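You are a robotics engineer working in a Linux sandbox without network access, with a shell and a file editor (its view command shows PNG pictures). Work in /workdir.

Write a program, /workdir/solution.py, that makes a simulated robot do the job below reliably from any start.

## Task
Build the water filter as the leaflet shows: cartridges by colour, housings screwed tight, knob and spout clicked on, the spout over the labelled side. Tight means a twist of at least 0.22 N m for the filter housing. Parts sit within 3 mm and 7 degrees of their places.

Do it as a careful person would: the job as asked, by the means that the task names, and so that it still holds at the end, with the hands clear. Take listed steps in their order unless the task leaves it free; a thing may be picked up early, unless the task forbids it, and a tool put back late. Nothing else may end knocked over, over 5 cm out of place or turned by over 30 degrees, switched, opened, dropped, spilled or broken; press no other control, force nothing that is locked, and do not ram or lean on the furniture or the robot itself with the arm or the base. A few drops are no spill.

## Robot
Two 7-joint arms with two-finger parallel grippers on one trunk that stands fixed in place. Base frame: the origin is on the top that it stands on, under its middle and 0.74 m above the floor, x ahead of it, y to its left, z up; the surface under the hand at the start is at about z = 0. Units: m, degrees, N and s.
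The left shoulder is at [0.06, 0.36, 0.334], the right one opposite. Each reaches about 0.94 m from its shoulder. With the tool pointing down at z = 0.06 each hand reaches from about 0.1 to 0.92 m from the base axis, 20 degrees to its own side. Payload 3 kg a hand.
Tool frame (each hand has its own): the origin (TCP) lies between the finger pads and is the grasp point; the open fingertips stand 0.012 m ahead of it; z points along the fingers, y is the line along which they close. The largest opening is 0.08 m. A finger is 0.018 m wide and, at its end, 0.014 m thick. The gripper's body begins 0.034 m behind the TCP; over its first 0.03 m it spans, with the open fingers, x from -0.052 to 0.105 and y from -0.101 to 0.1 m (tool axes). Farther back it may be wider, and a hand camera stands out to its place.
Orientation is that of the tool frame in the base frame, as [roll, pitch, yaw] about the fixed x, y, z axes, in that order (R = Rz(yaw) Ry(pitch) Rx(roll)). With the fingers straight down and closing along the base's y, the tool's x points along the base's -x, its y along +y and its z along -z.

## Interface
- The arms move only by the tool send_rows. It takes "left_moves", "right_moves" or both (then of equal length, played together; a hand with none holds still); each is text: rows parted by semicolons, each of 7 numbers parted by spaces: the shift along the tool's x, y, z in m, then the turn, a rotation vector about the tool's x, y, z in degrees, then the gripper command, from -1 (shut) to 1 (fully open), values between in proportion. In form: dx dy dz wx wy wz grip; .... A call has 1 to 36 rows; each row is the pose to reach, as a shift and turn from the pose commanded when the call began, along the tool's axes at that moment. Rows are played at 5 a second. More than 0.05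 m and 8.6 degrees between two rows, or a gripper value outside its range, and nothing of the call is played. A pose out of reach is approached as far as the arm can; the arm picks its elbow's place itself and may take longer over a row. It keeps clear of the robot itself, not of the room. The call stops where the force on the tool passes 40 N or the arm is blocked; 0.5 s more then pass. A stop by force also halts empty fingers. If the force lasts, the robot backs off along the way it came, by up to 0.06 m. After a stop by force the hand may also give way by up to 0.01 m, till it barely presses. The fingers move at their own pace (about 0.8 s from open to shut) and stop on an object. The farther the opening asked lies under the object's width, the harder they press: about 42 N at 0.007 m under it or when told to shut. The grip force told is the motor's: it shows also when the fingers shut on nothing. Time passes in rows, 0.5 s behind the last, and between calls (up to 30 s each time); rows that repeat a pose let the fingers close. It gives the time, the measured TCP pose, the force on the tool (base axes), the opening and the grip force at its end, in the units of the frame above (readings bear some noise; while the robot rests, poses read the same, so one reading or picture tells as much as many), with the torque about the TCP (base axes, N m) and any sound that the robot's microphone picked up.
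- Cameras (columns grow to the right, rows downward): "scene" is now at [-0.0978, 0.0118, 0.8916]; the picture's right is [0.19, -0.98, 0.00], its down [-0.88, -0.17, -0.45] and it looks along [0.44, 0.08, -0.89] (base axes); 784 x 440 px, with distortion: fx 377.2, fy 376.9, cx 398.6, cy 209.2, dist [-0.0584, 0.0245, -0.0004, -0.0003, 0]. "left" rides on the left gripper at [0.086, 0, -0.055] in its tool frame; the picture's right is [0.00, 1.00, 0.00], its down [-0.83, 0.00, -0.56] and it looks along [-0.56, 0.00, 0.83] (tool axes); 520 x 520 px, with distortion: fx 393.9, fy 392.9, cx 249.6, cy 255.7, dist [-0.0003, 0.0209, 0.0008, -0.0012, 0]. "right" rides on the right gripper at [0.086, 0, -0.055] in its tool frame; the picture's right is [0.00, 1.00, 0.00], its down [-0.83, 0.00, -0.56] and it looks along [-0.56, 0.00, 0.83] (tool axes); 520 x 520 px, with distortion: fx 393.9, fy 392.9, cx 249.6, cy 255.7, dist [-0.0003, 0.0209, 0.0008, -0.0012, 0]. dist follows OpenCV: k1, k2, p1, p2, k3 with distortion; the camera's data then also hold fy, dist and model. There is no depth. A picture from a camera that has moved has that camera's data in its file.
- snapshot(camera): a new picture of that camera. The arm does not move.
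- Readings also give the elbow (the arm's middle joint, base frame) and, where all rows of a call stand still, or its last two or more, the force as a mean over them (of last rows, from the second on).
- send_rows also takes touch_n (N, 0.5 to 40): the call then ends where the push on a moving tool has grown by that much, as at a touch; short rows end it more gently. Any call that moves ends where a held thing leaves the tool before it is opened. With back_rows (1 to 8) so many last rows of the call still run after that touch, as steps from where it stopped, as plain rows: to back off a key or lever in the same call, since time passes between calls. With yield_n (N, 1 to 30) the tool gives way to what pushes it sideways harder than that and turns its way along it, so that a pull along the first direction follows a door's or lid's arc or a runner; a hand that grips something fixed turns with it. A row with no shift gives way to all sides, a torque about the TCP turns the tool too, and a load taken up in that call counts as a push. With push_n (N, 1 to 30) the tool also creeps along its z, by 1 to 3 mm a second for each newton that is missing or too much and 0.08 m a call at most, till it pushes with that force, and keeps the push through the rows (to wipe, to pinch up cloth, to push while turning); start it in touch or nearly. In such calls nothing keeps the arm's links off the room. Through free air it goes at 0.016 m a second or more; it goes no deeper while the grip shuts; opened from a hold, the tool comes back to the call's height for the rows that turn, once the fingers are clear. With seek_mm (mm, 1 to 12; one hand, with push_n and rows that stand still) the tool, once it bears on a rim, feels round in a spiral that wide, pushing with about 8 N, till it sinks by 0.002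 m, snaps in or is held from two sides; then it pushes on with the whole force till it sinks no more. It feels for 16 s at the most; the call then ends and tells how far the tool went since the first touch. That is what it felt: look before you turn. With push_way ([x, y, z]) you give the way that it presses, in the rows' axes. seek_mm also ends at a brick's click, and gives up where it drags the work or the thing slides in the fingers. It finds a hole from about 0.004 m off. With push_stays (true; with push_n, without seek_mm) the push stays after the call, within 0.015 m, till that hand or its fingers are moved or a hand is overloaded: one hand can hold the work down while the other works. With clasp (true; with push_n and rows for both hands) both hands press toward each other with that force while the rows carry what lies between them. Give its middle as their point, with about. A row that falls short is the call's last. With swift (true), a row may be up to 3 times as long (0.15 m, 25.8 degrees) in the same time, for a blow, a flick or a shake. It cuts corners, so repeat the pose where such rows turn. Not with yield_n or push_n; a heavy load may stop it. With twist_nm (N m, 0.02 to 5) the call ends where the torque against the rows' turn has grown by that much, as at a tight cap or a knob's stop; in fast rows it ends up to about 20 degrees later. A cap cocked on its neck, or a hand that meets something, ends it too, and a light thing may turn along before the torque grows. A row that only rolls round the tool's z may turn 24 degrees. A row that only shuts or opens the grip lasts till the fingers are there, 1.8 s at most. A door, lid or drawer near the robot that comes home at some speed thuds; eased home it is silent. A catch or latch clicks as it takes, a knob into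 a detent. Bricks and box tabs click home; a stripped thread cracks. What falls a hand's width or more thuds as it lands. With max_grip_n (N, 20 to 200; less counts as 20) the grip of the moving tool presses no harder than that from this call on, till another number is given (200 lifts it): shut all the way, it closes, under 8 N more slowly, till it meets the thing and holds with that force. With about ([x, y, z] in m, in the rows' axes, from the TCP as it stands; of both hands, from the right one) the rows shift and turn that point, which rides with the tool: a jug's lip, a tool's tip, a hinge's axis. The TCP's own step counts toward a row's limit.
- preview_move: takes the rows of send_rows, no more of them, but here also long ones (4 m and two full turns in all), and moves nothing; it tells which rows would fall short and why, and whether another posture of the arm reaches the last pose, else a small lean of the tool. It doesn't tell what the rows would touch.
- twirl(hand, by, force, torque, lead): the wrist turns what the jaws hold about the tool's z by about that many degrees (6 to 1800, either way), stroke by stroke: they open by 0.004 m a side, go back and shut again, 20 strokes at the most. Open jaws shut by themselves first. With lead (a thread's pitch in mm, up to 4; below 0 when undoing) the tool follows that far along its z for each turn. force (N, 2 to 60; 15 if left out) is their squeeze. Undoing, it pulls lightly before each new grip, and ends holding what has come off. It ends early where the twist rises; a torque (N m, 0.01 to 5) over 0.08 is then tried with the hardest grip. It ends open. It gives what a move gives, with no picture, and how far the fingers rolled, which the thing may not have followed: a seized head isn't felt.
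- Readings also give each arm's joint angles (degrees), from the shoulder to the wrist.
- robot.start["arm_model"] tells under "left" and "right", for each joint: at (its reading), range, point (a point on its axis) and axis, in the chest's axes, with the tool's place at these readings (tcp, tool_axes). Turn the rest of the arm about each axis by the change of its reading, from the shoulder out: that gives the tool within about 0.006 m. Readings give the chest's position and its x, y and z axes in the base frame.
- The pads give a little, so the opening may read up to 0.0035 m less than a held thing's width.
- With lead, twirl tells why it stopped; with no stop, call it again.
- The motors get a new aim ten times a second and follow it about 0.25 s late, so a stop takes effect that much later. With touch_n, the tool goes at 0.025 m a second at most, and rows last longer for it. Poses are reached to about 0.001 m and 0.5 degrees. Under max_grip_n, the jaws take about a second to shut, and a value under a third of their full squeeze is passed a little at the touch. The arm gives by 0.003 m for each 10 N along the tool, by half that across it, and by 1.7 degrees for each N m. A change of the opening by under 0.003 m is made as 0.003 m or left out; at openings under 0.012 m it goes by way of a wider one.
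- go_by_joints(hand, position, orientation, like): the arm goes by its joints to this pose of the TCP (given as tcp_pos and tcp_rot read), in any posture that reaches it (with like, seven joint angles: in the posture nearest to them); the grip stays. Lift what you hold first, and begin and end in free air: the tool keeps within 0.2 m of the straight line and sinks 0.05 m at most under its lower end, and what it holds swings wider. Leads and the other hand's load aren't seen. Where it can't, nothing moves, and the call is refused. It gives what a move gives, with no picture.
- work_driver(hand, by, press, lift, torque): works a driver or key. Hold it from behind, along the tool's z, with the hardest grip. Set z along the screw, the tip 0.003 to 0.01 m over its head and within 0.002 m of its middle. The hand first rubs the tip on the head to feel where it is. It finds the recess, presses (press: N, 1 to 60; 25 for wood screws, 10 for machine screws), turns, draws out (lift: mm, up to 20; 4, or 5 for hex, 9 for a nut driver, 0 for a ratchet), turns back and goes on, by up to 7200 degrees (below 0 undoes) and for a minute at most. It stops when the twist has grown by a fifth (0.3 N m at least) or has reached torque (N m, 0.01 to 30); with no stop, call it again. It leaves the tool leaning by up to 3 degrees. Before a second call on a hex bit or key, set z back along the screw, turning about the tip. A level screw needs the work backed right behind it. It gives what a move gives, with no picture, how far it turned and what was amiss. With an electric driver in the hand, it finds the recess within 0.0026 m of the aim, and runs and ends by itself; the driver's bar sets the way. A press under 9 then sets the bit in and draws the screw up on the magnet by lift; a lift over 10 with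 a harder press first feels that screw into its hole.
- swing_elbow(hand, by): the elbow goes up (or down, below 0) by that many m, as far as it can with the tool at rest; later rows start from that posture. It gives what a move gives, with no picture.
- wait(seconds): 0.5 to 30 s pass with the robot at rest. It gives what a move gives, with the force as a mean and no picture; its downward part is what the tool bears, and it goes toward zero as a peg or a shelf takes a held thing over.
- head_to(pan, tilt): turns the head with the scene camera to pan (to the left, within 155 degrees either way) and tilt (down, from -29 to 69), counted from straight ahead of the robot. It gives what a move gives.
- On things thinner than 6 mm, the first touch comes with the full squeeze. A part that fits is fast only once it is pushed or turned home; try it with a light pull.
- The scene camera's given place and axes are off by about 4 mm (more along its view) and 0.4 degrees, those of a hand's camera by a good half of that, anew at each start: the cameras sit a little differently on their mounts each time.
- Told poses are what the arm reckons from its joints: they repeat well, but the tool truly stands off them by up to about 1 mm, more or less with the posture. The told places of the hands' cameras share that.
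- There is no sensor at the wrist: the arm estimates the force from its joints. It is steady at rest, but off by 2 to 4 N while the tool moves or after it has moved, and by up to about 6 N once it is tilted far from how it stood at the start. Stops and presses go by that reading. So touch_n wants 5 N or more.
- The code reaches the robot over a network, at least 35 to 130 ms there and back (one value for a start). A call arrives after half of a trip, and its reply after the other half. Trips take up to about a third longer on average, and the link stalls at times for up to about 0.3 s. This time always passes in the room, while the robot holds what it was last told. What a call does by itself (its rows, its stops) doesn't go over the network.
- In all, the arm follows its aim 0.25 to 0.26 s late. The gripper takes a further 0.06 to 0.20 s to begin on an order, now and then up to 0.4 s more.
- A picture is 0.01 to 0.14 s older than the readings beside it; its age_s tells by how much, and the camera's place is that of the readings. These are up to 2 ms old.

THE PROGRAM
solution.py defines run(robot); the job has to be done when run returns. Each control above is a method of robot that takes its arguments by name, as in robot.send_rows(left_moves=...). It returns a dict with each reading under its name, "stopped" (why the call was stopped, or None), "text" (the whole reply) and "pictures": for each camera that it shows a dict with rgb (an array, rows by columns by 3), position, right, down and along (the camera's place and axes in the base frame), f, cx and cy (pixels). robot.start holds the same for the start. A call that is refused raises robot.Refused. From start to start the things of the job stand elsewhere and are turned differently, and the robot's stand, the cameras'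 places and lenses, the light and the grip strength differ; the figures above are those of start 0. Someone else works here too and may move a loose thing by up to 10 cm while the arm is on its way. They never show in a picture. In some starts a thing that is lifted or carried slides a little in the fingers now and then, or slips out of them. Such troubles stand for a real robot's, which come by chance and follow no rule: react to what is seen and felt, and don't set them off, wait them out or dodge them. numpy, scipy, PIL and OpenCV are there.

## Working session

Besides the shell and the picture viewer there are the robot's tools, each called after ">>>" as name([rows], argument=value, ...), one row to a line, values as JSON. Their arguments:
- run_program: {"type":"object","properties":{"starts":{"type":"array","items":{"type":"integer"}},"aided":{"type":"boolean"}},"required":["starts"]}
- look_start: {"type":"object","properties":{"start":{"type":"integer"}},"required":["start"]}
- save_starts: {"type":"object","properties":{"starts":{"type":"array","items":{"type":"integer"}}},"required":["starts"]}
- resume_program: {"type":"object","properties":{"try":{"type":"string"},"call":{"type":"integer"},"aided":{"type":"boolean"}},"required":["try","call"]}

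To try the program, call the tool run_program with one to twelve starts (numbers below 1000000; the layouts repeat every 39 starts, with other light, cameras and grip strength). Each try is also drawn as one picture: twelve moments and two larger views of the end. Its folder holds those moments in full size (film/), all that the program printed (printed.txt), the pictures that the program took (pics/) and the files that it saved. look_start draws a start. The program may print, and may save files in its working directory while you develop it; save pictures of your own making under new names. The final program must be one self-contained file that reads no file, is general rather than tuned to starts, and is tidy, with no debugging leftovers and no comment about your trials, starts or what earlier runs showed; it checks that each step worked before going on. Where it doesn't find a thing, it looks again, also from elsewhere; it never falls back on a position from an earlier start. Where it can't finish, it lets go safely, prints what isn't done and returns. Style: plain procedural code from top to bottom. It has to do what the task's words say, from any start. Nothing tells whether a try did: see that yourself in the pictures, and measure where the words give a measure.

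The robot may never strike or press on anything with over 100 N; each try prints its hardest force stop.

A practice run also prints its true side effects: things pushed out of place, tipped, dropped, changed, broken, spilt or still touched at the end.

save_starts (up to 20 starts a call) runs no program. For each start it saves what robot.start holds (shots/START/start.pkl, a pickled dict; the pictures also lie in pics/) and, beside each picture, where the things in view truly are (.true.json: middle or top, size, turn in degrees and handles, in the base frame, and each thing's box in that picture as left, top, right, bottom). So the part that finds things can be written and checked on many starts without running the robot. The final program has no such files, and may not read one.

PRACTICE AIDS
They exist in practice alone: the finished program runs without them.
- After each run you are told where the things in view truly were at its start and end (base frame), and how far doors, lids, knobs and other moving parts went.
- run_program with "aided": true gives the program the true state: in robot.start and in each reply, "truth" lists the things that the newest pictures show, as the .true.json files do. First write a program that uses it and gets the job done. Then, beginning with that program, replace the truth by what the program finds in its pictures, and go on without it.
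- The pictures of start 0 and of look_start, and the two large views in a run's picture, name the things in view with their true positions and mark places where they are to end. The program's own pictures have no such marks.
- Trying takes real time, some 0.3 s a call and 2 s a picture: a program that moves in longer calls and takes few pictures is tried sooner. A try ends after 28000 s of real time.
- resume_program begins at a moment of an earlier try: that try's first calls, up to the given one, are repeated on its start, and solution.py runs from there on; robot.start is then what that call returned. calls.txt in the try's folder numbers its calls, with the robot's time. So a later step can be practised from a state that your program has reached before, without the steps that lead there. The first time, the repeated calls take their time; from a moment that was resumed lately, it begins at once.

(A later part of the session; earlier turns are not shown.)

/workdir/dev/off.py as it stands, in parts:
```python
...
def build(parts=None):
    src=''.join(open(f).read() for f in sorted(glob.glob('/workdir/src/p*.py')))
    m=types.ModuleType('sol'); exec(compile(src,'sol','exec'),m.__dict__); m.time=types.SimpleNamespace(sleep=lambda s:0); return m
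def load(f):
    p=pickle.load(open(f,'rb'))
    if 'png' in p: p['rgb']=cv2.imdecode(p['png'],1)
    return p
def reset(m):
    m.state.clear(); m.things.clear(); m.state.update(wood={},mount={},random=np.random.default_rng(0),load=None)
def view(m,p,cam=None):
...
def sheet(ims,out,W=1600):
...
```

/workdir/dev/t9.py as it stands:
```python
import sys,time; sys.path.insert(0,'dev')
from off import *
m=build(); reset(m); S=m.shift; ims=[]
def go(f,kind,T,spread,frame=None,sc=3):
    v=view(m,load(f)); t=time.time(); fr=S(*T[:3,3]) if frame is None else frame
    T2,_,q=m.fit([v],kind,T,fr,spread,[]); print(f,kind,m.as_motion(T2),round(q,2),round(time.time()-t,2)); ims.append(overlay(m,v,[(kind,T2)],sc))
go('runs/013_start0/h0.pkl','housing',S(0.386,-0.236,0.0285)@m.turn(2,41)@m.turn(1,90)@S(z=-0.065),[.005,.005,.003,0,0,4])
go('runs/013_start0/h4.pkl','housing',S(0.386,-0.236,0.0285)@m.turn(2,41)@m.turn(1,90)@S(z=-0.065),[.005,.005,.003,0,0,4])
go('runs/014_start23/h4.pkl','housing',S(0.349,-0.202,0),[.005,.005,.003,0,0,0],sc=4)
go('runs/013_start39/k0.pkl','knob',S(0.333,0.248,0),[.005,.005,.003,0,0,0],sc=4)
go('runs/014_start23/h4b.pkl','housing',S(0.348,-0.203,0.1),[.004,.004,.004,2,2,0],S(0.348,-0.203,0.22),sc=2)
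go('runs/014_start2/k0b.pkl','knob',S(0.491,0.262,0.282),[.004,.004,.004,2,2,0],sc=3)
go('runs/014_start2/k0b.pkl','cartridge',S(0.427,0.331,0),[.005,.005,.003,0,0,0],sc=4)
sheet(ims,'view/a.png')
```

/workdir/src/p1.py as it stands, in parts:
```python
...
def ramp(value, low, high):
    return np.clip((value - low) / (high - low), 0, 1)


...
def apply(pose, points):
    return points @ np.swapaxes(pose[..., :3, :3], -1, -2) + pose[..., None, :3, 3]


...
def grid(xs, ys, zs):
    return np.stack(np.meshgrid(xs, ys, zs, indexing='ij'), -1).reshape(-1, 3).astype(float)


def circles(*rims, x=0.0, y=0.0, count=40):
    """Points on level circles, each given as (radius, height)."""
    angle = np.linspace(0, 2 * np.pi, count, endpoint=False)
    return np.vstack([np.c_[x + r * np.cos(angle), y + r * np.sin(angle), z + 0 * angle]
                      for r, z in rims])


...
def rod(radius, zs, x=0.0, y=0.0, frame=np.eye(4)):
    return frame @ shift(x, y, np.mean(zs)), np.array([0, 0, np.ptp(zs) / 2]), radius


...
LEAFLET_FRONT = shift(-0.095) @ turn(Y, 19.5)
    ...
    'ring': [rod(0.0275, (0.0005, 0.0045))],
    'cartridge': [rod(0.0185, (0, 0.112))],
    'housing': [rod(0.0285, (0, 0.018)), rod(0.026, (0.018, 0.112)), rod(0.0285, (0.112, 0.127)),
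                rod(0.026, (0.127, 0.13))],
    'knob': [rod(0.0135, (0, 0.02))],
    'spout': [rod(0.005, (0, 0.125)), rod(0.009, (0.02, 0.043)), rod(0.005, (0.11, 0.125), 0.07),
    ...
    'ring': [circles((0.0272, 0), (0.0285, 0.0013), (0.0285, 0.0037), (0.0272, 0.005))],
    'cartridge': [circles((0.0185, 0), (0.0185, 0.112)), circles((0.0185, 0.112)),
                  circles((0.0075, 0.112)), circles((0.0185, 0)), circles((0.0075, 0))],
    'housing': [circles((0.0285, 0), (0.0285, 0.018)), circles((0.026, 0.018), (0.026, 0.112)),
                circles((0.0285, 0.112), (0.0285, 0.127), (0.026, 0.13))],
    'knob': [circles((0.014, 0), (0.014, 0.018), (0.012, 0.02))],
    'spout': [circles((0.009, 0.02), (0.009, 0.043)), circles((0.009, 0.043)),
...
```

```bash
cd /workdir; cat dev/lib0.py; cat dev/e13.py; cat dev/data.py; ls runs; ls runs/019_start1 shots/1 shots/1/pics
```

```text
import numpy as np, cv2, pickle, time, os
from scipy.spatial.transform import Rotation as Rot
np.set_printoptions(precision=4, suppress=True, linewidth=200)
S = {}
A = np.array
def unit(v):
    v = np.asarray(v, float); return v/np.linalg.norm(v)
def begin(robot):
    S['robot']=robot; S['r']=robot.start; S['grip']={}; S['n']=0
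    for h in ('left','right'):
        S['grip'][h]=1.0 if robot.start[h+'_grip_force']<5 and robot.start[h+'_finger_gap']>0.075 else (-1.0 if robot.start[h+'_grip_force']>5 else robot.start[h+'_finger_gap']/0.04-1)
def pose(h):
    r=S['r']; return A(r[h+'_tcp_pos']), Rot.from_euler('xyz', r[h+'_tcp_rot'], degrees=True).as_matrix()
def frame(z, x):
    z=unit(z); x=A(x,float); x=unit(x-z*(x@z)); return np.column_stack([x,np.cross(z,x),z])
def down(yaw=0.0):
    a=np.radians(yaw); return frame([0,0,-1],[-np.cos(a),-np.sin(a),0])
def rotv(axis,deg):
    return Rot.from_rotvec(unit(axis)*np.radians(deg)).as_matrix()
def show(tag,h):
    r=S['r']; print(tag,h,'t',r['time'],r[h+'_tcp_pos'],r[h+'_tcp_rot'],'F',r[h+'_ft_force'],'M',r[h+'_moment'],'gap',r[h+'_finger_gap'],r[h+'_grip_force'],'q',r[h+'_joint angles'],'stop',r['stopped'])
    extra=[l for l in r['text'].split('\n') if not l.startswith(('time','left_','right_','chest','head pan'))]
    if extra: print('    ',extra)
def send(h, poses, grip=None, **kw):
    if grip is not None: S['grip'][h]=grip
    p0,R0=pose(h)
    rows=[]
    for p,R in poses:
        d=R0.T@(p-p0); w=np.degrees(Rot.from_matrix(R0.T@R).as_rotvec())
        rows.append(' '.join('%.5f'%v for v in [*d,*w,S['grip'][h]]))
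    S['r']=S['robot'].send_rows(**{h+'_moves':';'.join(rows)},**kw)
    return S['r']
def move(h,p,R=None,step=0.04,astep=8.0,grip=None,**kw):
    p=A(p,float)
    for _ in range(6):
        p0,R0=pose(h)
        if R is None: R=R0
        w=Rot.from_matrix(R0.T@R).as_rotvec()
        n=max(1,int(np.ceil(max(np.linalg.norm(p-p0)/step,np.degrees(np.linalg.norm(w))/astep))))
        r=send(h,[(p0+(p-p0)*i/n,R0@Rot.from_rotvec(w*i/n).as_matrix()) for i in range(1,min(n,36)+1)],grip,**kw)
        if n<=36 or r['stopped']: break
    return r
def grip(h,g,**kw):
    S['grip'][h]=g
    S['r']=S['robot'].send_rows(**{h+'_moves':'0 0 0 0 0 0 %.4f'%g},**kw); return S['r']
def snap(cam,name=None):
    r=S['robot'].snapshot(camera=cam)
    p=r['pictures'][cam]
    if name:
        cv2.imwrite(name+'.png',p['rgb'][:,:,::-1]); pickle.dump(dict(p,truth=r.get('truth')),open(name+'.pkl','wb'))
    return p
CAMP=A([0.086,0,-0.055]); CAMR=np.column_stack([[0,1,0],[-0.8263,0,-0.5632],[-0.5632,0,0.8263]])
def cam_tool(target,along,dist,up):
    z=unit(along); y=unit(A(up,float)-z*(z@A(up,float))); Rc=np.column_stack([np.cross(y,z),y,z])
    R=Rc@CAMR.T
    R=Rot.from_matrix(R).as_matrix()
    return A(target)-z*dist-R@CAMP,R
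def exact(h,p,R,**kw):
    move(h,p,R,**kw); move(h,p,R)
def B(X,Y=0.0,Z=0.0,c=(0.235,0.0894),a=-89.64):
    return rotv([0,0,1],a)@A([X,Y,Z])+[c[0],c[1],0]
def truth(*names):
    r=S['robot'].snapshot(camera='scene')
    for t in r['truth']:
        if any(n in t['name'] for n in names): print('   T',t['name'],t['centre'],'yaw',t['yaw'],'tilt',t['tilt'],t['foot_top_z'],t['size'],{k:v for k,v in t.items() if k not in ('name','centre','yaw','tilt','foot_top_z','size')})
def show(tag,h):
    r=S['r']; print(tag,h[0],r['time'],r[h+'_tcp_pos'],r[h+'_tcp_rot'],'F',r[h+'_ft_force'],'M',r[h+'_moment'],'gap',r[h+'_finger_gap'],r[h+'_grip_force'],r['stopped'] or '')
    extra=[l for l in r['text'].split('\n') if not l.startswith(('time','left_','right_','chest','head pan','left joints','right joints'))]
    if extra: print('    ',extra)
def gap(w): return w/0.04-1
def tsnap(h,name,*names,near=None):
    r=S['robot'].snapshot(camera=h); p=r['pictures'][h]
    cv2.imwrite(name+'.png',p['rgb'][:,:,::-1]); pickle.dump(dict(p,truth=r.get('truth'),tool=pose(h),gap=S['r'][h+'_finger_gap']),open(name+'.pkl','wb'))
    out=[t for t in r['truth'] if any(n in t['name'] for n in names)]
    out.sort(key=lambda t:np.linalg.norm(A(t['centre'][:2])-pose(h)[0][:2]))
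    for t in out[:1]: print('   T',name,t['name'],t['centre'],'yaw',t['yaw'],'tilt',t['tilt'],t['foot_top_z'],t['size'])
    return out[0] if out else None
SIDE={'left':-1.0,'right':1.0}
SH={'left':A([0.06,0.36,0.334]),'right':A([0.06,-0.36,0.334])}
LIM=np.radians([[-164,164],[-99,99],[-164,164],[6,174],[-164,164],[-33,179],[-209,119]])
UP,FO,HA=A([0.0825,0,0.316]),A([-0.0825,0,0.384]),A([-0.088,0,0.207])
def rz(a):
    c,s,o=np.cos(a),np.sin(a),np.zeros(np.shape(a)); return np.stack([c,-s,o,s,c,o,o,o,o+1],-1).reshape(np.shape(a)+(3,3))
def ry(a):
    c,s,o=np.cos(a),np.sin(a),np.zeros(np.shape(a)); return np.stack([c,o,s,o,o+1,o,-s,o,c],-1).reshape(np.shape(a)+(3,3))
def fk(h,q):
    s=SIDE[h]; q=np.moveaxis(np.asarray(q),-1,0)
    R3=rz(s*q[0])@ry(q[1])@rz(s*q[2]); R4=R3@ry(q[3]); R6=R4@rz(s*q[4])@ry(q[5])
    E=SH[h]+R3@UP; W=E+R4@FO
    return W+R6@HA,R6@rz(s*q[6]),E,W
def ik(h,p,R,step=2.0):
    s=SIDE[h]; q7=np.arange(LIM[6,0],LIM[6,1],np.radians(step)); R6=R@rz(-s*q7); v=p-R6@HA-SH[h]
    a,b=np.linalg.norm(UP),np.linalg.norm(FO); c=((v*v).sum(1)-a*a-b*b)/(2*a*b)
    q4=np.arccos(np.clip(c,-1,1))+np.arctan2(UP[0],UP[2])-np.arctan2(FO[0],FO[2])
    u=ry(-q4)@UP+FO; w=np.einsum('nji,nj->ni',R6,v); s5=-w[:,1]/u[:,0]; ok=(abs(c)<1)&(abs(s5)<1); out=[]
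    for a5 in (np.arcsin(np.clip(s5,-1,1)),np.pi-np.arcsin(np.clip(s5,-1,1))):
        q6=np.arctan2(u[:,0]*np.cos(a5),u[:,2])-np.arctan2(w[:,0],w[:,2])
        R3=R6@ry(-q6)@rz(-a5)@ry(-q4)
        for g in (1,-1):
            q=np.c_[s*np.arctan2(g*R3[:,1,2],g*R3[:,0,2]),g*np.arccos(np.clip(R3[:,2,2],-1,1)),s*np.arctan2(g*R3[:,2,1],-g*R3[:,2,0]),q4,s*a5,q6,q7]
            q=(q-LIM[:,0])%(2*np.pi)+LIM[:,0]; out.append(q[ok&(q<=LIM[:,1]).all(1)])
    return np.vstack(out)
def joints(h): return np.radians(S['r'][h+'_joint angles'])
def goj(h,p,R,q=None):
    if q is None:
        Q=ik(h,A(p),R); E=fk(h,Q)[2]; m=np.minimum(Q-LIM[:,0],LIM[:,1]-Q)
        q=Q[np.argmax(E[:,2]-0.01*(1/(m+0.02)).sum(1)-0.02*abs(Q[:,2]))]
    try: S['r']=S['robot'].go_by_joints(hand=h,position=[float(v) for v in p],orientation=[float(v) for v in Rot.from_matrix(R).as_euler('xyz',degrees=True)],like=[float(v) for v in np.degrees(q)])
    except S['robot'].Refused as e: print('refused',e)
    print('goj',h,S['r']['time'],np.round(np.degrees(q),1),'->',S['r'][h+'_joint angles'],S['r'][h+'_elbow'])
def goj(h,p,R,q=None):
    if q is None:
        Q=ik(h,A(p),R); E=fk(h,Q)[2]; m=np.minimum(Q-LIM[:,0],LIM[:,1]-Q)
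        q=Q[np.argmax(E[:,2]-0.003*(1/(m+0.02)).sum(1)-0.05*abs(Q[:,2])-2*np.maximum(0,0.25-abs(E[:,1])))]
    try: S['r']=S['robot'].go_by_joints(hand=h,position=[float(v) for v in p],orientation=[float(v) for v in Rot.from_matrix(R).as_euler('xyz',degrees=True)],like=[float(v) for v in np.degrees(q)])
    except S['robot'].Refused as e: print('refused',e,np.round(np.degrees(q),1))
def park(h):
    q=np.radians([-30,0,0,95,0,85,-30]); p,R,_,_=fk(h,q); goj(h,p,R,q)
def goj(h,p,R,q=None):
    if q is None:
        Q=ik(h,A(p),R); E=fk(h,Q)[2]; m=np.minimum(Q-LIM[:,0],LIM[:,1]-Q)
        q=Q[np.argmax(E[:,2]-0.003*(1/(m+0.02)).sum(1)-0.05*abs(Q[:,2])-2*np.maximum(0,0.25-abs(E[:,1])))]
    def one(q):
        p,R,_,_=fk(h,q)
        S['r']=S['robot'].go_by_joints(hand=h,position=[float(v) for v in p],orientation=[float(v) for v in Rot.from_matrix(R).as_euler('xyz',degrees=True)],like=[float(v) for v in np.degrees(q)])
    try: one(q)
    except S['robot'].Refused as e:
        print('refused',e,np.round(np.degrees(joints(h))),np.round(np.degrees(q)))
        q0=joints(h)
        for f in (0.33,0.67,1): one(q0+(q-q0)*f)
BALLS=A([
 [0,0,0,-0.27,0.085],[0,-0.08,0,-0.28,0.08],
 [1,0,0,-0.17,0.06],[1,0,-0.03,-0.09,0.06],[1,0,-0.07,0,0.062],[1,0,0,0,0.06],
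 [2,0,0.07,0,0.062],[2,0,0.035,0.08,0.06],[2,0,0,0.16,0.058],
 [3,0,0,0.23,0.058],[3,0.045,0.03,0.28,0.058],[3,0.0825,0.055,0.316,0.056],
 [4,0,-0.055,0,0.056],[4,-0.045,-0.03,0.04,0.058],[4,-0.0825,0,0.10,0.058],
 [5,0,0,-0.22,0.058],[5,0,0.04,-0.17,0.045],[5,0,0.07,-0.115,0.04],[5,0,0.08,-0.06,0.04],[5,0,0.075,0,0.055],
 [6,0,0,0,0.055],[6,-0.088,0,-0.035,0.05],[6,-0.088,0,0.02,0.05],
 [7,0,0,-0.13,0.047],[7,0,0.075,-0.11,0.03],[7,0,-0.075,-0.11,0.03],[7,0,0.077,-0.06,0.032],[7,0,-0.077,-0.06,0.032],[7,0,0.035,-0.065,0.034],[7,0,-0.035,-0.065,0.034],[7,-0.03,0,-0.06,0.028],[7,0.093,0,-0.065,0.024],[7,0.05,0,-0.08,0.018],[7,0,0.048,-0.012,0.024],[7,0,-0.048,-0.012,0.024]])
LINK=BALLS[:,0].astype(int)
def balls(h,q):
    s=SIDE[h]; q=np.moveaxis(np.asarray(q),-1,0)
    R1=rz(s*q[0]);R2=R1@ry(q[1]);R3=R2@rz(s*q[2]); R4=R3@ry(q[3]); R5=R4@rz(s*q[4]); R6=R5@ry(q[5])
    E=SH[h]+R3@UP; W=E+R4@FO; O=SH[h]+0*E
    Rs=np.stack([rz(0*q[0]),R1,R2,R3,R4,R5,R6,R6@rz(s*q[6])],-3); Os=np.stack([O,O,O,O,E,W,W,W+R6@HA],-2)
    return Os[...,LINK,:]+np.einsum('...nij,nj->...ni',Rs[...,LINK,:,:],BALLS[:,1:4])
OTHER={'left':'right','right':'left'}
def qcost(h,Q):
    a=balls(h,Q); b=balls(OTHER[h],joints(OTHER[h])); r=BALLS[:,4]
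    d=(np.linalg.norm(a[:,9:,None]-b[None,None],axis=3)-r[9:,None]-r).min((1,2))-0.03
    e=(np.linalg.norm(a[:,15:,None]-a[:,None,:9],axis=3)-r[15:,None]-r[:9]).min((1,2))-0.01
    z=np.clip(a[...,2],0,0.9); m=(np.linalg.norm(a-np.stack([-0.12*z,0*z,z],-1),axis=2)-r).min(1)-0.025
    c=np.minimum(np.minimum(d,e),m); l=np.minimum(Q-LIM[:,0],LIM[:,1]-Q)
    return np.where(c>0,0.002/(c+0.005),99)+0.003*(1/(l+0.02)).sum(1)+0.05*abs(Q[:,2])-a[:,11,2]
def goj(h,p,R,q=None):
    if q is None:
        Q=ik(h,A(p),R); c=qcost(h,Q); q=Q[c.argmin()]
        if c.min()>50: print('no free posture',h,p)
    def one(q):
        p,R,_,_=fk(h,q)
        S['r']=S['robot'].go_by_joints(hand=h,position=[float(v) for v in p],orientation=[float(v) for v in Rot.from_matrix(R).as_euler('xyz',degrees=True)],like=[float(v) for v in np.degrees(q)])
    try: one(q)
    except S['robot'].Refused as e:
        print('refused',e,np.round(np.degrees(joints(h))),np.round(np.degrees(q)))
        q0=joints(h)
        for f in (0.33,0.67,1): one(q0+(q-q0)*f)
def park(h):
    q=np.radians([25,-22,-45,90,0,100,-30]); p,R,_,_=fk(h,q); goj(h,p,R,q)
def show(tag,h):
    r=S['r']; print(tag,h[0],r['time'],r[h+'_tcp_pos'],r[h+'_tcp_rot'],'F',r[h+'_ft_force'],'M',r[h+'_moment'],'gap',r[h+'_finger_gap'],r[h+'_grip_force'])
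    extra=[l[:260] for l in r['text'].split('\n') if not l.startswith(('time','left_','right_','chest','head pan','left joints','right joints','stops so'))]
    if extra: print('    ',extra)
def still(h,n,**kw):
    S['r']=S['robot'].send_rows(**{h+'_moves':';'.join(['0 0 0 0 0 0 %.3f'%S['grip'][h]]*n)},**kw)
def keep(cam,name):
    r=S['robot'].snapshot(camera=cam); p=dict(r['pictures'][cam]); p['png']=cv2.imencode('.png',p.pop('rgb'))[1]
    pickle.dump(dict(p,truth=r.get('truth'),reply={k:v for k,v in S['r'].items() if k not in('pictures','truth')},cam=cam),open(name+'.pkl','wb'))
def goq(h,q):
    q=np.radians(q); p,R,_,_=fk(h,q); goj(h,p,R,q)
def run(robot):
    begin(robot)
    rows={h+'_moves':';'.join('0 0 %.4f 0 0 0 1'%(-(0.43-robot.start[h+'_tcp_pos'][2])*i/4) for i in range(1,5)) for h in('left','right')}
    S['r']=robot.send_rows(**rows)
    for h in('left','right'): goq(h,[0,-19,0,117,0,117,0])
    S['r']=robot.head_to(pan=0,tilt=63)
    for c in('left','right','scene'): keep(c,'A_'+c)
    goq('left',[23,7,0,91,18,122,27]); keep('left','B_left'); park('left')
    goq('right',[23,7,0,91,18,122,27]); keep('right','B_right')
import pickle,cv2,numpy as np,glob
def load(f):
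    p=pickle.load(open(f,'rb'))
    if 'png' in p: p['rgb']=cv2.imdecode(p['png'],1)
    return p
002_start1
004_start0
005_start0
006_start0
007_start0
008_start0
009_start0
010_start0
011_start7
012_start0
013_start0
013_start39
014_start2
014_start23
015_start23
016_start23
017_start2
018_start2
019_start1
019_start10
019_start14
019_start24
019_start26
019_start28
019_start3
019_start36
019_start4
019_start5
019_start6
019_start8
runs/019_start1:
A_left.pkl
A_right.pkl
A_scene.pkl
B_left.pkl
B_right.pkl
calls.txt
film
film.png
pics
printed.txt
solution.py

shots/1:
pics
start.pkl

shots/1/pics:
000_left.json
000_left.png
000_left.true.json
000_right.json
000_right.png
000_right.true.json
000_scene.json
000_scene.png
000_scene.true.json
```

View /workdir/start0/pics/000_scene.png

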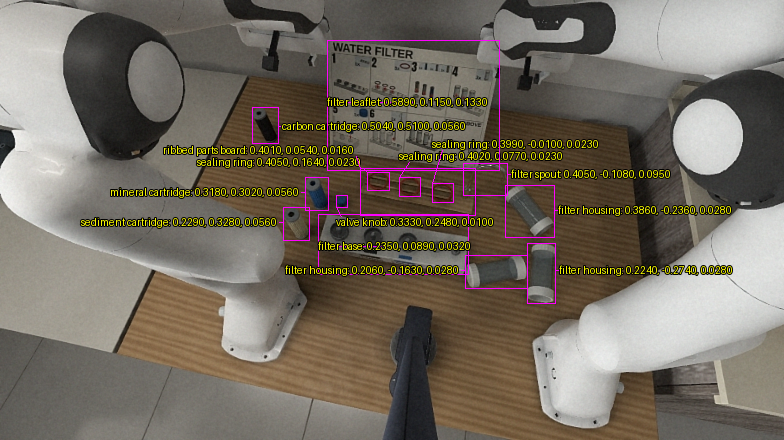

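```bash
cd /workdir; cat > dev/t10.py <<'E'
import sys; sys.path.insert(0,'dev')
from off import *
ims=[]
for s in (1,28):
    for n in ('A_left','A_right','A_scene'):
        p=load(f'runs/019_start{s}/{n}.pkl'); ims.append(p['rgb'][:,:,::-1].copy())
sheet(ims,'view/a.png',1830)
p=load('runs/019_start1/A_scene.pkl')
for t in p['truth']: print(t)
E
python3 dev/t10.py
```

```text
{'name': 'filter base', 'centre': [0.259, 0.166, 0.032], 'size': [0.36, 0.09, 0.064], 'yaw': 60.0, 'tilt': 0, 'foot_top_z': [0.0, 0.064]}
{'name': 'sealing ring', 'centre': [0.479, 0.281, 0.023], 'size': [0.057, 0.057, 0.005], 'yaw': -96.0, 'tilt': 0, 'foot_top_z': [0.02, 0.025]}
{'name': 'sediment cartridge', 'centre': [0.263, 0.5, 0.056], 'size': [0.037, 0.037, 0.112], 'yaw': -56.0, 'tilt': 0, 'foot_top_z': [0.0, 0.112]}
{'name': 'sealing ring', 'centre': [0.469, 0.194, 0.023], 'size': [0.057, 0.057, 0.005], 'yaw': -96.0, 'tilt': 0, 'foot_top_z': [0.02, 0.025]}
{'name': 'carbon cartridge', 'centre': [0.383, 0.573, 0.056], 'size': [0.037, 0.037, 0.112], 'yaw': -84.0, 'tilt': 0, 'foot_top_z': [0.0, 0.112]}
{'name': 'sealing ring', 'centre': [0.46, 0.108, 0.023], 'size': [0.057, 0.057, 0.005], 'yaw': -96.0, 'tilt': 0, 'foot_top_z': [0.02, 0.025]}
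{'name': 'mineral cartridge', 'centre': [0.285, 0.42, 0.056], 'size': [0.037, 0.037, 0.112], 'yaw': 175.0, 'tilt': 0, 'foot_top_z': [0.0, 0.112]}
{'name': 'filter housing', 'centre': [0.195, -0.162, 0.028], 'size': [0.057, 0.057, 0.13], 'yaw': 27.0, 'tilt': 90, 'foot_top_z': [0.0, 0.057]}
{'name': 'filter housing', 'centre': [0.325, -0.353, 0.028], 'size': [0.057, 0.057, 0.13], 'yaw': 88.0, 'tilt': 90, 'foot_top_z': [0.0, 0.057]}
{'name': 'filter housing', 'centre': [0.454, -0.152, 0.028], 'size': [0.057, 0.057, 0.13], 'yaw': 96.0, 'tilt': 90, 'foot_top_z': [0.0, 0.057]}
{'name': 'valve knob', 'centre': [0.408, 0.452, 0.01], 'size': [0.028, 0.028, 0.02], 'yaw': 0.0, 'tilt': 0, 'foot_top_z': [0.0, 0.02]}
{'name': 'filter spout', 'centre': [0.459, 0.009, 0.095], 'size': [0.018, 0.085, 0.163], 'yaw': -6.0, 'tilt': 3, 'foot_top_z': [0.012, 0.178]}
{'name': 'milk pan', 'centre': [0.44, -0.66, 0.189], 'size': [0.288, 0.145, 0.098], 'yaw': -170.0, 'tilt': 0, 'foot_top_z': [0.14, 0.238], 'handles': [[0.357, -0.678, 0.216]]}
```

View /workdir/view/a.png

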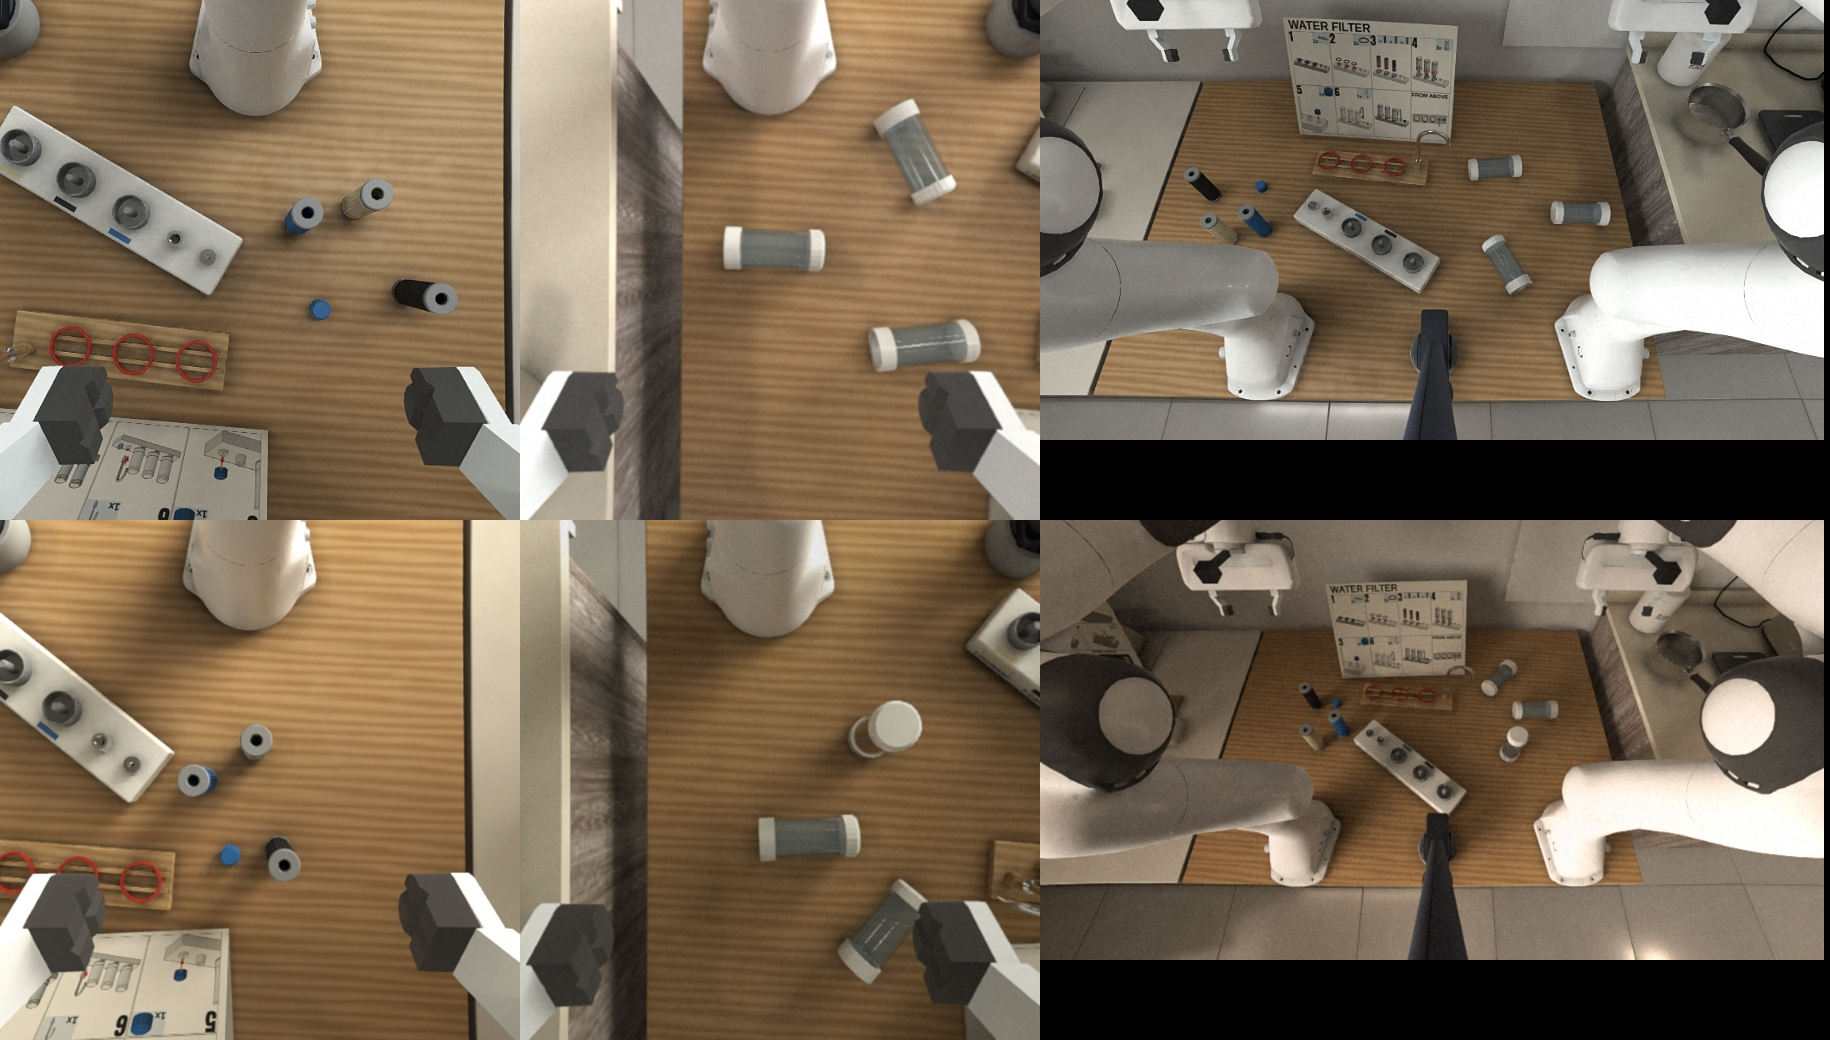

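```bash
cd /workdir; python3 - <<'E'
s=open('src/p1.py').read()
s=s.replace("""    'housing': [rod(0.0285, (0, 0.018)), rod(0.026, (0.018, 0.112)), rod(0.0285, (0.112, 0.127)),
                rod(0.026, (0.127, 0.13))],
    'knob': [rod(0.0135, (0, 0.02))],""","""    'housing': [rod(0.0285, (0, 0.02)), rod(0.0265, (0.02, 0.113)), rod(0.028, (0.113, 0.126)),
                rod(0.024, (0.126, 0.13))],
    'knob': [rod(0.0135, (0, 0.016)), rod(0.01, (0.016, 0.02))],""")
s=s.replace("""    'cartridge': [circles((0.0185, 0), (0.0185, 0.112)), circles((0.0185, 0.112)),
                  circles((0.0075, 0.112)), circles((0.0185, 0)), circles((0.0075, 0))],
    'housing': [circles((0.0285, 0), (0.0285, 0.018)), circles((0.026, 0.018), (0.026, 0.112)),
                circles((0.0285, 0.112), (0.0285, 0.127), (0.026, 0.13))],
    'knob': [circles((0.014, 0), (0.014, 0.018), (0.012, 0.02))],""","""    'cartridge': [circles((0.0185, 0), (0.0185, 0.005)), circles((0.0185, 0.107), (0.0185, 0.112)),
                  circles((0.018, 0.005), (0.018, 0.107)), circles((0.007, 0)), circles((0.007, 0.112))],
    'housing': [circles((0.0285, 0), (0.0285, 0.02)), circles((0.0265, 0.02), (0.0265, 0.113)),
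                circles((0.028, 0.113), (0.028, 0.126), (0.024, 0.13))],
    'knob': [circles((0.0135, 0), (0.0135, 0.016), (0.01, 0.02))],""")
s=s.replace("""'cartridge': [rod(0.0185, (0, 0.112))],""","""'cartridge': [rod(0.018, (0, 0.112)), rod(0.0185, (0.107, 0.112))],""")
open('src/p1.py','w').write(s)
E
python3 dev/t9.py; ls runs/012_start0 runs/013_start0 runs/014_start23 runs/014_start2 runs/018_start2 runs/009_start0
```

```text
runs/013_start0/h0.pkl housing [  0.3369  -0.2769   0.0335 -31.5089  85.9398  31.5089] 0.68 0.1
runs/013_start0/h4.pkl housing [  0.3347  -0.2779   0.0316 -31.4938  85.9437  31.4938] 0.82 0.09
runs/014_start23/h4.pkl housing [ 0.3474 -0.2016  0.0023  0.      0.      0.    ] 0.76 0.09
runs/013_start39/k0.pkl knob [0.3332 0.2433 0.0032 0.     0.     0.    ] 0.84 0.04
runs/014_start23/h4b.pkl housing [ 0.3461 -0.2022  0.103   0.2216  0.0857  0.    ] 0.53 0.08
runs/014_start2/k0b.pkl knob [ 0.4939  0.2618  0.2848 -1.2006 -1.0953  0.    ] 0.72 0.04
runs/014_start2/k0b.pkl cartridge [ 0.428   0.3336 -0.0019  0.      0.      0.    ] 0.75 0.05
runs/009_start0:
calls.txt
film
film.png
pics
printed.txt
solution.py
w0_1.pkl
w0_1.png
w0_2.pkl
w0_2.png
w0_3.pkl
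w0_3.png
w0_4.pkl
w0_4.png
w1_1.pkl
w1_1.png
w1_2.pkl
w1_2.png
w1_3.pkl
w1_3.png
w1_4.pkl
w1_4.png
w2_1.pkl
w2_1.png
w2_2.pkl
w2_2.png
w2_3.pkl
w2_3.png
w2_4.pkl
w2_4.png

runs/012_start0:
c0_0.pkl
c0_0.png
c0_1.pkl
c0_1.png
c0_2.pkl
c0_2.png
c0_3.pkl
c0_3.png
c0_4.pkl
c0_4.png
c0_5.pkl
c0_5.png
c1_0.pkl
c1_0.png
c1_1.pkl
c1_1.png
c1_2.pkl
c1_2.png
c1_3.pkl
c1_3.png
c1_4.pkl
c1_4.png
c1_5.pkl
c1_5.png
c2_0.pkl
c2_0.png
c2_1.pkl
c2_1.png
c2_2.pkl
c2_2.png
c2_3.pkl
c2_3.png
c2_4.pkl
c2_4.png
c2_5.pkl
c2_5.png
calls.txt
film
film.png
pics
printed.txt
solution.py
w0_4.pkl
w0_4.png
w1_4.pkl
w1_4.png
w2_4.pkl
w2_4.png

runs/013_start0:
calls.txt
film
film.png
h0.pkl
h0.png
h1.pkl
h1.png
h2.pkl
h2.png
h3.pkl
h3.png
h4.pkl
h4.png
h5.pkl
h5.png
h6.pkl
h6.png
h70.pkl
h70.png
h71.pkl
h71.png
h72.pkl
h72.png
pics
printed.txt
solution.py
w.pkl
w.png

runs/014_start2:
calls.txt
film
film.png
k0.pkl
k0.png
k0b.pkl
k0b.png
k1.pkl
k1.png
k2.pkl
k2.png
k3.pkl
k3.png
k4.pkl
k4.png
pics
printed.txt
s0.pkl
s0.png
s1.pkl
s1.png
s2.pkl
s2.png
s3.pkl
s3.png
solution.py

runs/014_start23:
calls.txt
film
film.png
h4.pkl
h4.png
h4b.pkl
h4b.png
h5.pkl
h5.png
h6.pkl
h6.png
h6b.pkl
h6b.png
h70.pkl
h70.png
h71.pkl
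h71.png
h72.pkl
h72.png
h73.pkl
h73.png
pics
printed.txt
solution.py
w.pkl
w.png

runs/018_start2:
calls.txt
film
film.png
pics
printed.txt
s0.pkl
s0.png
s1.pkl
s1.png
s1b.pkl
s1b.png
s1c.pkl
s1c.png
s2.pkl
s2.png
s3.pkl
s3.png
s4.pkl
s4.png
s5.pkl
s5.png
s6.pkl
s6.png
s7.pkl
s7.png
s8.pkl
s8.png
s9.pkl
s9.png
solution.py
```

View /workdir/view/a.png

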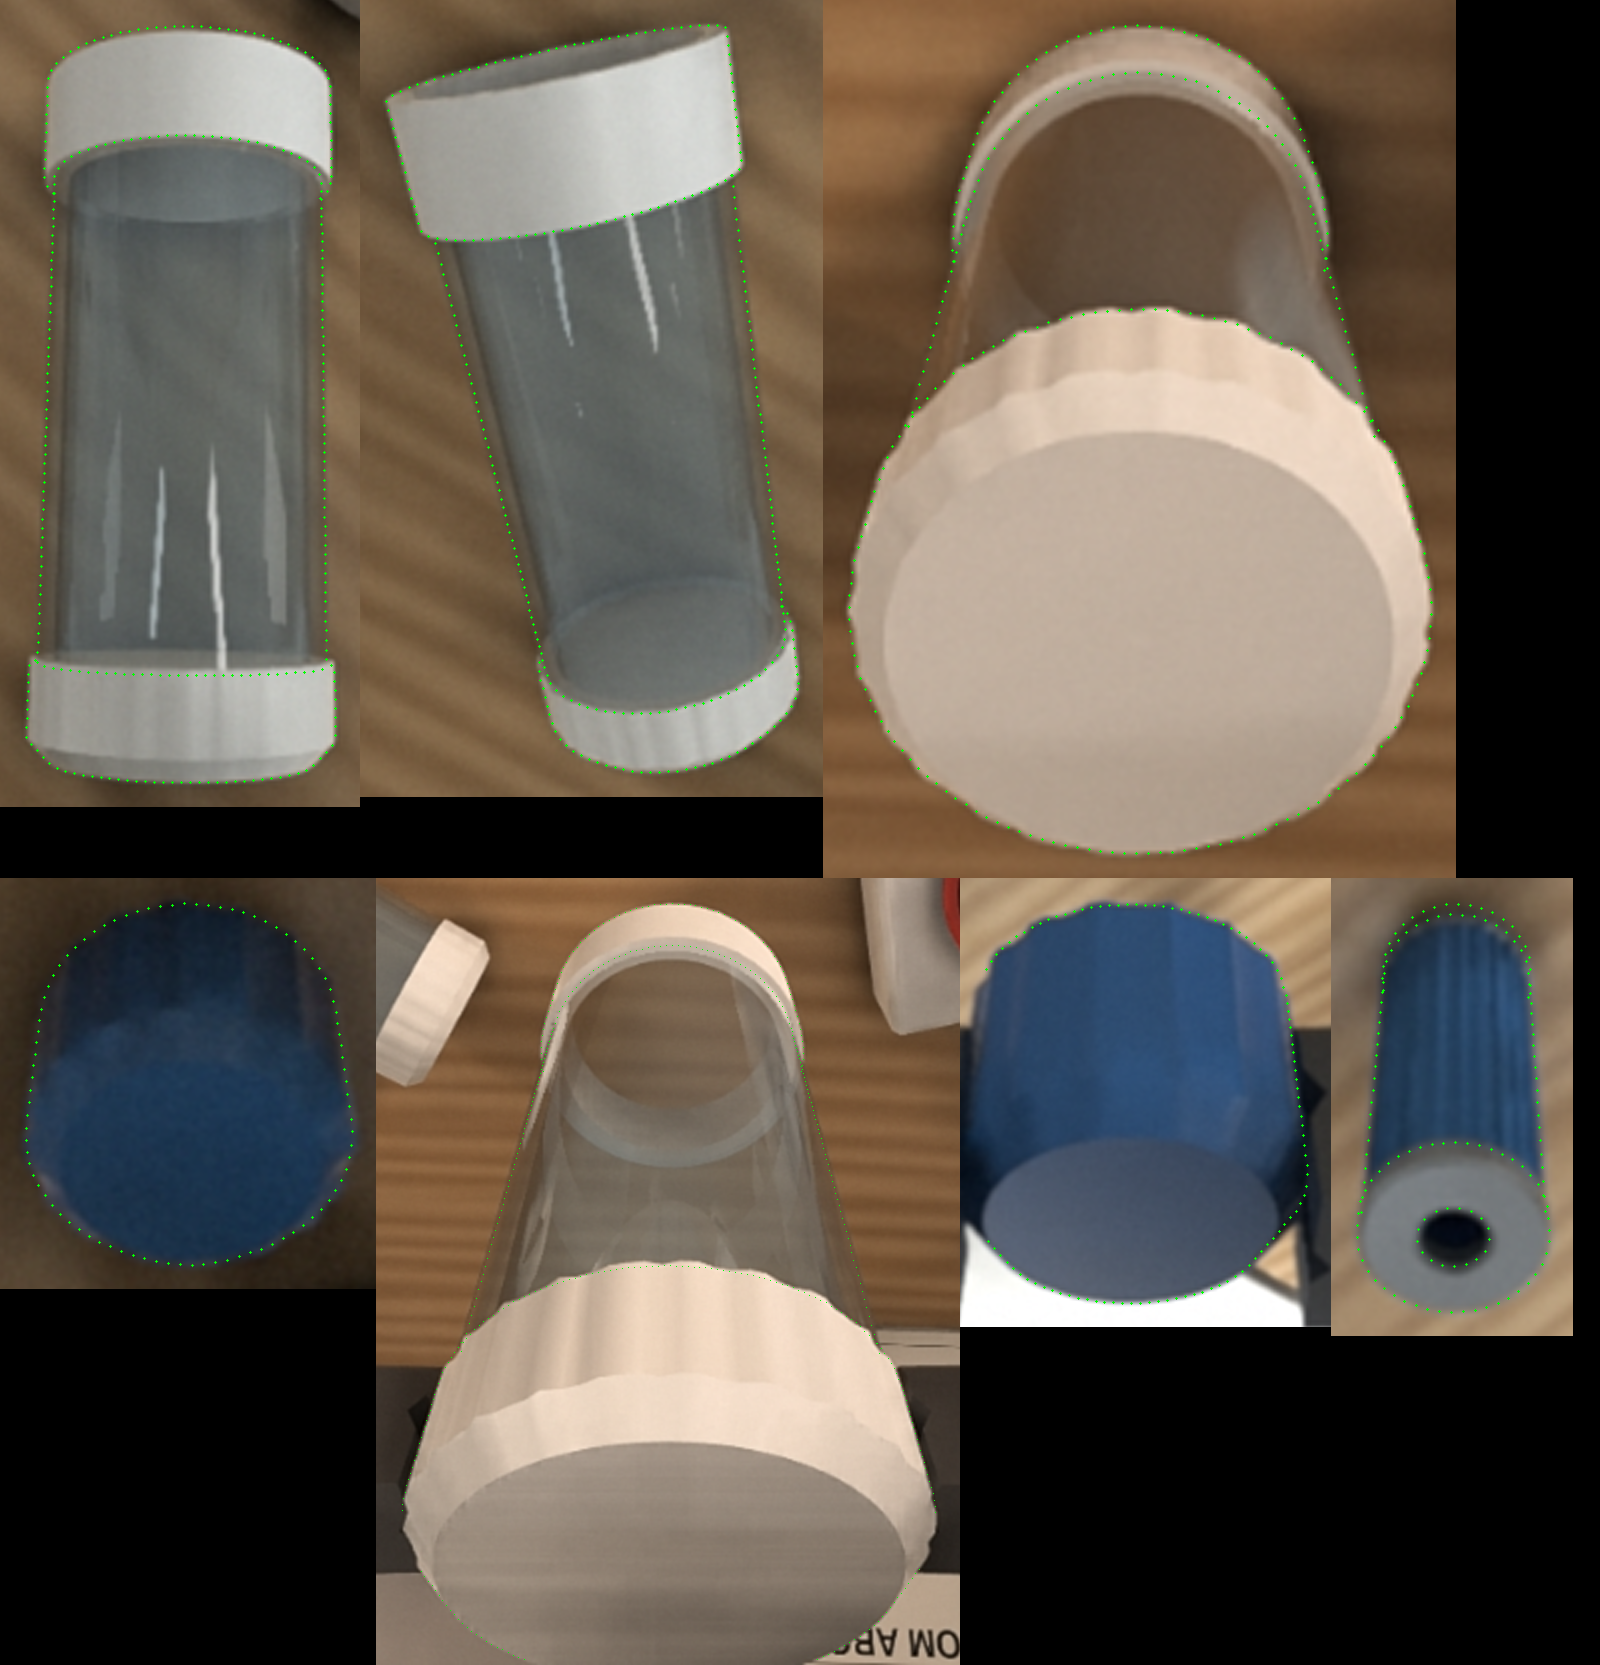

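```bash
cd /workdir; python3 - <<'E'
s=open('src/p1.py').read()
s=s.replace("""                circles((0.028, 0.113), (0.028, 0.126), (0.024, 0.13))],
    'knob': [circles((0.0135, 0), (0.0135, 0.016), (0.01, 0.02))],""","""                circles((0.028, 0.113), (0.028, 0.126), (0.024, 0.13)), circles((0.024, 0.13))],
    'knob': [circles((0.0135, 0), (0.0135, 0.016), (0.01, 0.02))],
    'leaflet': [apply(LEAFLET_FRONT, grid(0, [-0.21, 0.21], [0, 0.282]))],""")
open('src/p1.py','w').write(s)
E
cat > dev/t11.py <<'E'
import sys; sys.path.insert(0,'dev')
from off import *
m=build(); ims=[]
for s in (1,28,8):
    reset(m)
    for n in ('A_left','A_scene'):
        p=load(f'runs/019_start{s}/{n}.pkl'); v=view(m,p)
        L=np.log(v['image']+4).mean(-1)
        g=np.hypot(cv2.Sobel(L,cv2.CV_32F,1,0),cv2.Sobel(L,cv2.CV_32F,0,1))/8
        ims.append((np.dstack([m.ramp(g,0.02,0.07)]*3)*255).astype(np.uint8))
    ims.append(load(f'runs/019_start{s}/A_left.pkl')['rgb'][:,:,::-1].copy())
sheet(ims,'view/a.png',1830)
E
python3 dev/t11.py; python3 -c "
import json
for s in (0,1,2,5):
  for t in json.load(open(f'shots/{s}/pics/000_scene.true.json')):
    if isinstance(t,dict) and ('leaf' in t['name'] or 'board' in t['name']): print(t)
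"
```

```text
(no output)
```

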